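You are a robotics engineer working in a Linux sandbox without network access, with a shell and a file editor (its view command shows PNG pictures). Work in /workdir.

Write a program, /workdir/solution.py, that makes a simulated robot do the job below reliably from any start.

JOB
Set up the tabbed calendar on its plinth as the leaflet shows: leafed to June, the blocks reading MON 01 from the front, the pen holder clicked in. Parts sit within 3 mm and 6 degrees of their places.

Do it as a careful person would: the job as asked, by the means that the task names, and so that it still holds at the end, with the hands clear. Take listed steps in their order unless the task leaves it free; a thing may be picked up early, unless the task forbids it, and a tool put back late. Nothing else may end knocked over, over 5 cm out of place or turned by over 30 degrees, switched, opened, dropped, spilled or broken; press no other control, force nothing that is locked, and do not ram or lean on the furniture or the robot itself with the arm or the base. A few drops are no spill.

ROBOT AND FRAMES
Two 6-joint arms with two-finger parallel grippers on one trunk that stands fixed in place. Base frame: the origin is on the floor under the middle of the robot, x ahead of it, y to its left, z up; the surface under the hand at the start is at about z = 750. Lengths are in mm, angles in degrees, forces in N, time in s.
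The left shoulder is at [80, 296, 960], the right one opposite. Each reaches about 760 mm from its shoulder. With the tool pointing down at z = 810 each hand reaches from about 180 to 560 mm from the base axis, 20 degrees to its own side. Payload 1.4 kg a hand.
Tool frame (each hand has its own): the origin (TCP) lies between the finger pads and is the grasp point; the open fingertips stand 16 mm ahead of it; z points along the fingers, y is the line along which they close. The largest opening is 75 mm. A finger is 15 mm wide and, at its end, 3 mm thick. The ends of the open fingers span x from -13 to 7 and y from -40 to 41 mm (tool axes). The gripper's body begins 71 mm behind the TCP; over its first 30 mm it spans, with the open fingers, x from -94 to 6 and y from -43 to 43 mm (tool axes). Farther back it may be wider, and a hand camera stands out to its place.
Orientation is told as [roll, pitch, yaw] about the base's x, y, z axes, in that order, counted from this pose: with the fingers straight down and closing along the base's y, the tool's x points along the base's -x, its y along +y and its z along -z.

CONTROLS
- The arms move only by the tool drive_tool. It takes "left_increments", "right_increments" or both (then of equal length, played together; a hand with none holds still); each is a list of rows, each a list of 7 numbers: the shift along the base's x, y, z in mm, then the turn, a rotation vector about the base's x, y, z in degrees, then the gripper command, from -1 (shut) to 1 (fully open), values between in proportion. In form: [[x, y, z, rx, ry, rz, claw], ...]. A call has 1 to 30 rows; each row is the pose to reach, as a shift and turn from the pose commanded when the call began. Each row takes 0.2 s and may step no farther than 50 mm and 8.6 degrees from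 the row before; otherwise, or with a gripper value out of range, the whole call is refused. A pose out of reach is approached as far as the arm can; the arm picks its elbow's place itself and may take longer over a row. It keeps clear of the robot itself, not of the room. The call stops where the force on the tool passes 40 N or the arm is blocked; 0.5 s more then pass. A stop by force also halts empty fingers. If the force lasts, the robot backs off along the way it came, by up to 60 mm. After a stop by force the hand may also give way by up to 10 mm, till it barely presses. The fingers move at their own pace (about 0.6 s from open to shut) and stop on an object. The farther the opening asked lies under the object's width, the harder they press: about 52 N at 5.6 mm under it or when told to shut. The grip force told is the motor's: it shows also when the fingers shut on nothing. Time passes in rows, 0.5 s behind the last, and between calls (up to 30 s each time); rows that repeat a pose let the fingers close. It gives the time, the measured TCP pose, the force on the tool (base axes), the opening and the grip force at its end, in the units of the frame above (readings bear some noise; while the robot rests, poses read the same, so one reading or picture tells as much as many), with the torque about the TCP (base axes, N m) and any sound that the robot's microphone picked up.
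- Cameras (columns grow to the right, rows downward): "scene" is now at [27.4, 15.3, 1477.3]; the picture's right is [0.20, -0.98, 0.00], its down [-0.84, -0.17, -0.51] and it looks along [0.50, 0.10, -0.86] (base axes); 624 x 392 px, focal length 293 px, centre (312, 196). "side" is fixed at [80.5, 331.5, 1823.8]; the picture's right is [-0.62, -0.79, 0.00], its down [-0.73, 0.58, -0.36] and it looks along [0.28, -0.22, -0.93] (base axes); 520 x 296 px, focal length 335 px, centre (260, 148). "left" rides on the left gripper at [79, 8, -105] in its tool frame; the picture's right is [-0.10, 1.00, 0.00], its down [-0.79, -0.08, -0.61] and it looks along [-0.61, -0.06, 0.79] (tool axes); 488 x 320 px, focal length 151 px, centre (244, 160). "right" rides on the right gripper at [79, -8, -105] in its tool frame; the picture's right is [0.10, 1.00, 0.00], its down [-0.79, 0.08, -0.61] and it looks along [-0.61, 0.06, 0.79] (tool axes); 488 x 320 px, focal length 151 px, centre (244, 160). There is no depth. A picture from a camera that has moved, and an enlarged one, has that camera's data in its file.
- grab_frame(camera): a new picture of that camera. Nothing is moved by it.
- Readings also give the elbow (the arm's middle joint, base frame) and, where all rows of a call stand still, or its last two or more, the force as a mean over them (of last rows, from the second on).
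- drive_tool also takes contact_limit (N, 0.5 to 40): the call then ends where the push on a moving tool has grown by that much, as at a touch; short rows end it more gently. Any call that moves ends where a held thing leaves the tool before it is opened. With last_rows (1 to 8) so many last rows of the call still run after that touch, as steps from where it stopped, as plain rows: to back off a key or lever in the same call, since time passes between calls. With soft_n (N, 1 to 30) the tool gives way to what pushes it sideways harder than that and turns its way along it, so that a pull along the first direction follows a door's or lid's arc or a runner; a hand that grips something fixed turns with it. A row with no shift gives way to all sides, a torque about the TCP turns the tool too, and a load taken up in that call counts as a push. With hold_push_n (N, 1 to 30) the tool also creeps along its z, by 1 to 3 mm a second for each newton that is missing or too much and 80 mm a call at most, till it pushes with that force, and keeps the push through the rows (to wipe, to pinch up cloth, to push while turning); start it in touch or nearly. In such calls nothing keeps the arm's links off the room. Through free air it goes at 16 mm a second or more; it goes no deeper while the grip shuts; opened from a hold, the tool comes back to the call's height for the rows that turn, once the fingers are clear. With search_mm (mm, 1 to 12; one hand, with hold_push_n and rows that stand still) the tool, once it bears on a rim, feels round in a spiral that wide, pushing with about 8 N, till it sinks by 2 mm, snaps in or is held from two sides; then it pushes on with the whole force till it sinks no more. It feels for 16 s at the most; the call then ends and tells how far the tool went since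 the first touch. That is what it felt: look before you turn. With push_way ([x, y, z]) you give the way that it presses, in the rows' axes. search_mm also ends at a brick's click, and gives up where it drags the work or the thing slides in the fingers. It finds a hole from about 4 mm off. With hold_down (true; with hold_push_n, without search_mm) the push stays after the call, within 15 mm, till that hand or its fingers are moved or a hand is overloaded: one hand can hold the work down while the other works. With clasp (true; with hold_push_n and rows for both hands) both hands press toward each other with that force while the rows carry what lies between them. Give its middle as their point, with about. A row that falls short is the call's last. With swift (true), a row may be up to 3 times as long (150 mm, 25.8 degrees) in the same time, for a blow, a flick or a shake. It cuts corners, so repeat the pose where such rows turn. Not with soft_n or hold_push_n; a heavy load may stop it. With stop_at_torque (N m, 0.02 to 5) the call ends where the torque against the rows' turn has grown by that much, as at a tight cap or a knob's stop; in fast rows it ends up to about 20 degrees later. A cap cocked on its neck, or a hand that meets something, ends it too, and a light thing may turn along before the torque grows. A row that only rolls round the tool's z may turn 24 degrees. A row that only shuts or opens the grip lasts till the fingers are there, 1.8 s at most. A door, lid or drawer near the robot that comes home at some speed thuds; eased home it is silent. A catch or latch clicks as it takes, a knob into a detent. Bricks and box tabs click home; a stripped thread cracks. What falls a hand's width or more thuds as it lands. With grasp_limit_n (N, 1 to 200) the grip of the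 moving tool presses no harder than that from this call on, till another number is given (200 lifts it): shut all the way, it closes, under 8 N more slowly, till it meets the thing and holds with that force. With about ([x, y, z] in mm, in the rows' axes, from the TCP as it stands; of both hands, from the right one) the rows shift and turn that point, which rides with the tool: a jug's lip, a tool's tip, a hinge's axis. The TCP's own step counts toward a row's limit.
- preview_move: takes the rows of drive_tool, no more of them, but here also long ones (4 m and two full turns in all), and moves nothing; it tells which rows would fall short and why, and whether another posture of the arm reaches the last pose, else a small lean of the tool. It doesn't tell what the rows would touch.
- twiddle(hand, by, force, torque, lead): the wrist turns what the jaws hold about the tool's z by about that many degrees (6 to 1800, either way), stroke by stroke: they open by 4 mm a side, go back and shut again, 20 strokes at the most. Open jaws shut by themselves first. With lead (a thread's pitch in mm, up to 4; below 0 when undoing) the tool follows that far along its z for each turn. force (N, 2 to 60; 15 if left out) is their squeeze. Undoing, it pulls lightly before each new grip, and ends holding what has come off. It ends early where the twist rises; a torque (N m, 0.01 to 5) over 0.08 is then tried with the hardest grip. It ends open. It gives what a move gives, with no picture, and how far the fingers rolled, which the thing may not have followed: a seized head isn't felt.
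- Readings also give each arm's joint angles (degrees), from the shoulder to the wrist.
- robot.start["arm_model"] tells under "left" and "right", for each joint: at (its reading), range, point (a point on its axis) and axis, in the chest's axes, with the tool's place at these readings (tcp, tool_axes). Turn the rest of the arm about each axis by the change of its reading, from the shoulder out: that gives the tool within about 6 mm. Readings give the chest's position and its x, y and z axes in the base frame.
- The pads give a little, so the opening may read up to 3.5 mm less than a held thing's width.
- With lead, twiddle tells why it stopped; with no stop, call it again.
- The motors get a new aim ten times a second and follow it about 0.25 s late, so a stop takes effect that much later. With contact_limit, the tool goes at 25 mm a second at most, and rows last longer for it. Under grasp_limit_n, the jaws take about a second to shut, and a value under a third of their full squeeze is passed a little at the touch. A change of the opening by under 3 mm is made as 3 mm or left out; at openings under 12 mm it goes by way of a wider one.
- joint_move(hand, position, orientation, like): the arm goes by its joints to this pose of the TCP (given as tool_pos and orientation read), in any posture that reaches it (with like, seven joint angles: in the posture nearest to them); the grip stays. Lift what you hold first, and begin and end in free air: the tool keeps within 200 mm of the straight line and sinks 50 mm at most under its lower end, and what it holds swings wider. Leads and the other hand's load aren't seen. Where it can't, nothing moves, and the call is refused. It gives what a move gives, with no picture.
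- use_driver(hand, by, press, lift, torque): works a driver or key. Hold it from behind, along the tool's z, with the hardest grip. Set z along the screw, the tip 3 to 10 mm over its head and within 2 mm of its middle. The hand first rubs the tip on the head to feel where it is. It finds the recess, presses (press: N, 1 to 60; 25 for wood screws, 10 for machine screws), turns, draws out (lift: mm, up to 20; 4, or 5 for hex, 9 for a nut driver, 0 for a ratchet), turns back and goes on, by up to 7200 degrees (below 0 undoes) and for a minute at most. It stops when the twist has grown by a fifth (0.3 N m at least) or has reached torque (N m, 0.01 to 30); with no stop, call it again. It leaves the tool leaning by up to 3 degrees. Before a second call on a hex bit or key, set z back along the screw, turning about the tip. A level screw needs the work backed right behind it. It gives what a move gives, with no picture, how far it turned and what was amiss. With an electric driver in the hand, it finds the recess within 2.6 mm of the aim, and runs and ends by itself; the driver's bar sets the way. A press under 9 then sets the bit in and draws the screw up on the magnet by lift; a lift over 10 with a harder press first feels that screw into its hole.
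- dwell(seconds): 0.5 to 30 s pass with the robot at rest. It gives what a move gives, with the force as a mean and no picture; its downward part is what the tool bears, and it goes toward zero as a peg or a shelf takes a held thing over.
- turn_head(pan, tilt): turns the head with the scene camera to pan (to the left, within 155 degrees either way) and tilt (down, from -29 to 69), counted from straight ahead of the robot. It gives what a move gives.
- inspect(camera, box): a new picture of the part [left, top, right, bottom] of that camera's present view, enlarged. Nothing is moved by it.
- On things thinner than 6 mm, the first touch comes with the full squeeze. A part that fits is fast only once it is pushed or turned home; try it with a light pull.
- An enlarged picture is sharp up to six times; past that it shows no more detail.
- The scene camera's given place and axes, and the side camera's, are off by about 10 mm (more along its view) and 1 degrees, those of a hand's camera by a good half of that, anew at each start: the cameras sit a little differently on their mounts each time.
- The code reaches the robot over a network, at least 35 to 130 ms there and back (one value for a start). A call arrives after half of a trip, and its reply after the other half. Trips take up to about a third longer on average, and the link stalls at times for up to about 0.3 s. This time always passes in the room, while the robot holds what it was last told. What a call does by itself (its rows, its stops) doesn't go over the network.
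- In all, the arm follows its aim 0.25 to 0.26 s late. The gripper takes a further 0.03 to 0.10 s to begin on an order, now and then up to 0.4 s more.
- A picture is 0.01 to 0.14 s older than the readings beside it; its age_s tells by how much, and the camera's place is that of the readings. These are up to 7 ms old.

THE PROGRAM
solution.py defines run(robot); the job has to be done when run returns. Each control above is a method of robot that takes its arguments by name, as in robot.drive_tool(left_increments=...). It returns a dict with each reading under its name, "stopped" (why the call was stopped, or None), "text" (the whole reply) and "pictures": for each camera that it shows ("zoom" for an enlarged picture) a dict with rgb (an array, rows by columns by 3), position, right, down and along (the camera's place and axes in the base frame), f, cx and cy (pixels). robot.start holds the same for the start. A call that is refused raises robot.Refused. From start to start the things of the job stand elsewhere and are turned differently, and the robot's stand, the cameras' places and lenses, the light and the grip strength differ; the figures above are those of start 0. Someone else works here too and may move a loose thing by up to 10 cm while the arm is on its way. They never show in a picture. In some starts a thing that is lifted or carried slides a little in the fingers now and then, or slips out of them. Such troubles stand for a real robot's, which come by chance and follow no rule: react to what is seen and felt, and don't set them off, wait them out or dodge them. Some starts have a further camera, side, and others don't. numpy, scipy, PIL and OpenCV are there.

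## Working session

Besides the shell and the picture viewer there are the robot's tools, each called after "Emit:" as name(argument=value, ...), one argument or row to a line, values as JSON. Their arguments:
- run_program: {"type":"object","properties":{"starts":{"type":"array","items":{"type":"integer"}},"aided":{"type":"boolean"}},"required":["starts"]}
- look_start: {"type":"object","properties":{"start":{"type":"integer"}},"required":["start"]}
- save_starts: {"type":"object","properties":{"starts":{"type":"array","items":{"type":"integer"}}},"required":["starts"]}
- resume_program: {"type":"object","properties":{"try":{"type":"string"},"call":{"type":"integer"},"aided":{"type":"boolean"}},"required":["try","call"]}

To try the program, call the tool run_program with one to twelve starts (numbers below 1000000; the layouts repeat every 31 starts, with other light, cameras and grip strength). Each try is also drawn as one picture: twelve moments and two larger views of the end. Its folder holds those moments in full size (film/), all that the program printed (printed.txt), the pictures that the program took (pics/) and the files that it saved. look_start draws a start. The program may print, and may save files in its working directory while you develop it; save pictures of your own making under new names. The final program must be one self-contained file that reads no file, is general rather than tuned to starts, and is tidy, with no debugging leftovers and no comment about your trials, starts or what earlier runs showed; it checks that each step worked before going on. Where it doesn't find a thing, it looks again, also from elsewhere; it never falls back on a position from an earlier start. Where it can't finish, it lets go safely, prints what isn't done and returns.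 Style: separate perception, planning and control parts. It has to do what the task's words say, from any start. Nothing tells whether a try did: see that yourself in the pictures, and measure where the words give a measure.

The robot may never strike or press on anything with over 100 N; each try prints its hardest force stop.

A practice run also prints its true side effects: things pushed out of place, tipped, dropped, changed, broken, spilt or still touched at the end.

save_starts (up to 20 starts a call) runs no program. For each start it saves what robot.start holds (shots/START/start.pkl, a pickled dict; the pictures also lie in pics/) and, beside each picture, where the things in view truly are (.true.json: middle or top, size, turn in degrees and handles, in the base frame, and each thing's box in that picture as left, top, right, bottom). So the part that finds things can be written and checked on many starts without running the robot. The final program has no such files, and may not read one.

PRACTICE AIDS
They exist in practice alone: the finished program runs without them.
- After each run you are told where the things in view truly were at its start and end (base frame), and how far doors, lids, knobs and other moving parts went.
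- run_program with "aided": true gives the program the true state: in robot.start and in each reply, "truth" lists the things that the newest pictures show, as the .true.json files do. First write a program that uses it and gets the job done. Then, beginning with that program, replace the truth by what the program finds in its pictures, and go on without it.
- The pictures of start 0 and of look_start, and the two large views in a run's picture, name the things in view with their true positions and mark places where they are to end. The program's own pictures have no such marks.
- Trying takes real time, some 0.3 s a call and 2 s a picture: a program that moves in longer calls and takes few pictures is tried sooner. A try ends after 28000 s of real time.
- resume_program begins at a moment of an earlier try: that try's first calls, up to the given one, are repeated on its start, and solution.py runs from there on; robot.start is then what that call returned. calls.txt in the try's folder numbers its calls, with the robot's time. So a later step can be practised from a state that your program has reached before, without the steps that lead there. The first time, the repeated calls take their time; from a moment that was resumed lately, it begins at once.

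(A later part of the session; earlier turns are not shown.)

Emit:
resume_program(
  try="102_start116",
  call=166,
  aided=true,
)

```text
start 116: the program ran to its end; ended at 716 s after 423 calls; force stops 0; side effects: none; picture: runs/105_start116/film.png
truly, at the start (base frame, mm): calendar plinth middle [458.0, 107.0, 764.0], turned -90.0 degrees; date cube middle [276.0, -146.0, 770.0], turned 170.0 degrees; tabbed calendar middle [423.0, 444.0, 794.0], turned -90.0 degrees; weekday block middle [344.0, -169.0, 770.0], turned -22.0 degrees; date cube middle [396.0, -235.0, 770.0], turned 106.0 degrees; desk pen middle [532.0, -185.0, 827.0], turned -90.0 degrees; pen holder middle [532.0, -127.0, 807.0], turned -90.0 degrees; desk pad middle [430.0, 144.0, 752.0], turned -90.0 degrees; pen middle [400.0, -555.0, 755.0], turned 5.0 degrees; pen middle [440.0, -510.0, 755.0], turned -10.0 degrees; highlighter middle [420.0, -605.0, 759.0], turned -4.0 degrees; back board middle [412.0, 444.0, 792.0], turned to -0.0 degrees (shut 0.0, open 28.0); tabbed january leaf middle [432.0, 442.0, 798.0], turned to -0.0 degrees (shut 0.0, open 329.0); tabbed march leaf middle [432.0, 442.0, 798.0], turned to -0.0 degrees (shut 0.0, open 329.0); tabbed may leaf middle [432.0, 442.0, 797.0], turned to -0.0 degrees (shut 0.0, open 329.0); tabbed july leaf middle [433.0, 442.0, 797.0], turned to -0.0 degrees (shut 0.0, open 329.0)
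truly, at the end (base frame, mm): calendar plinth middle [445.0, 196.0, 764.0], turned -89.0 degrees; date cube middle [382.0, 218.0, 782.0], turned -89.0 degrees; tabbed calendar middle [455.0, 212.0, 855.0], turned -89.0 degrees; weekday block middle [381.0, 275.0, 782.0], turned -89.0 degrees; date cube middle [382.0, 176.0, 782.0], turned -89.0 degrees; desk pen middle [396.0, 62.0, 846.0], turned -53.0 degrees; pen holder middle [394.0, 61.0, 791.0], turned -61.0 degrees; memo block middle [453.0, 444.0, 773.0], turned -90.0 degrees; pen middle [400.0, -555.0, 755.0], turned 5.0 degrees; pen middle [440.0, -510.0, 755.0], turned -10.0 degrees; highlighter middle [420.0, -605.0, 759.0], turned -4.0 degrees; tabbed june leaf middle [455.0, 214.0, 865.0], turned to -0.0 degrees (shut 0.0, open 329.0); tabbed august leaf middle [455.0, 214.0, 865.0], turned to -0.0 degrees (shut 0.0, open 329.0); tabbed october leaf middle [456.0, 214.0, 865.0], turned to -0.0 degrees (shut 0.0, open 329.0); tabbed december leaf middle [457.0, 214.0, 865.0], turned to -0.0 degrees (shut 0.0, open 329.0); tabbed july leaf middle [455.0, 210.0, 865.0], turned to -0.0 degrees (shut 0.0, open 329.0)
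truly, parts that move: back board turns from 0 (shut) to 28 (open) degrees: -0 at the start, -0 to 28 on the way, 28 at the end; tabbed january leaf turns from 0 (shut) to 329 (open) degrees: -0 at the start, -0 to 330 on the way, 329.2 at the end; tabbed march leaf turns from 0 (shut) to 329 (open) degrees: -0 at the start, -0 to 329.5 on the way, 329.2 at the end; tabbed may leaf turns from 0 (shut) to 329 (open) degrees: -0 at the start, -0 to 329.3 on the way, 329.2 at the end; tabbed july leaf turns from 0 (shut) to 329 (open) degrees: -0 at the start, -0 to -0 on the way, -0 at the end; tabbed february leaf turns from 0 (shut) to 329 (open) degrees: -0 at the start, -0 to 329.5 on the way, 329.2 at the end; tabbed april leaf turns from 0 (shut) to 329 (open) degrees: -0 at the start, -0 to 329.3 on the way, 329.2 at the end; tabbed june leaf turns from 0 (shut) to 329 (open) degrees: -0 at the start, -0 to -0 on the way, -0 at the end
[]
```

```bash
cd /workdir && ./sd 104; grep -E 'hover white|is_seated_white' runs/104*/log.txt | cut -c1-150; ./sd 105
```

```text
== 104_start118
TROUBLE seat_holder the pen holder did not sink into its hole call 150
END cube[-0.4 0.8 -0.3] 0/0 cale[-0.2 0. -0.8] -1/76 bloc[-0.5 0.8 -0.3] -1/0 cube[-0.4 0.1 -0.3] -1/0 pen[0.5 -1.1 0. ] 29/1 hold[-0.5 -1. 0. ] 179/0
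## is_seated_white False [357.1 241.5  -8.6 -12.   -3.6 -19.5] call 14 t 503.1 cale[-0.2  0.  -0.8] -1/76 bloc[-0.5  0.8 -0.3] -1/0
## hover white right true-believed [ 0.1  0.9 -0.7] tilt 12 12 toolz [-0.1  0.4 -0.9] grip [ -0.4  -1.6   0.6 -10.1   0.6  -0.3] call 40
## is_seated_white True [ 0.6 -0.4  0.1  1.  -0.5  0.6] call 52 t 562.6 cube[ 0.6  0.8 -0.3] 0/0 cale[-0.2  0.  -0.8] -1/76 bloc[-0.5  0.8 -0.3] -1/0
## is_seated_white True [ 0.6 -0.4  0.1  0.8 -0.4  0.6] call 253 t 779.5 cube[-0.4  0.8 -0.3] 0/0 cale[-0.2  0.  -0.8] -1/76 bloc[-0.5  0.8 -0.3] -1/0
== 105_start116

END cube[-0.4 -0.2 -0.3] 0/0 cale[1.8 -1. -0.8] 0/76 bloc[-0.5 -0.2 -0.3] 0/0 cube[0.6 -0.9 -0.3] 0/0 pen[-1.5 2. 0. ] 36/3 hold[-0.5 -0. 0. ] 28/0
```

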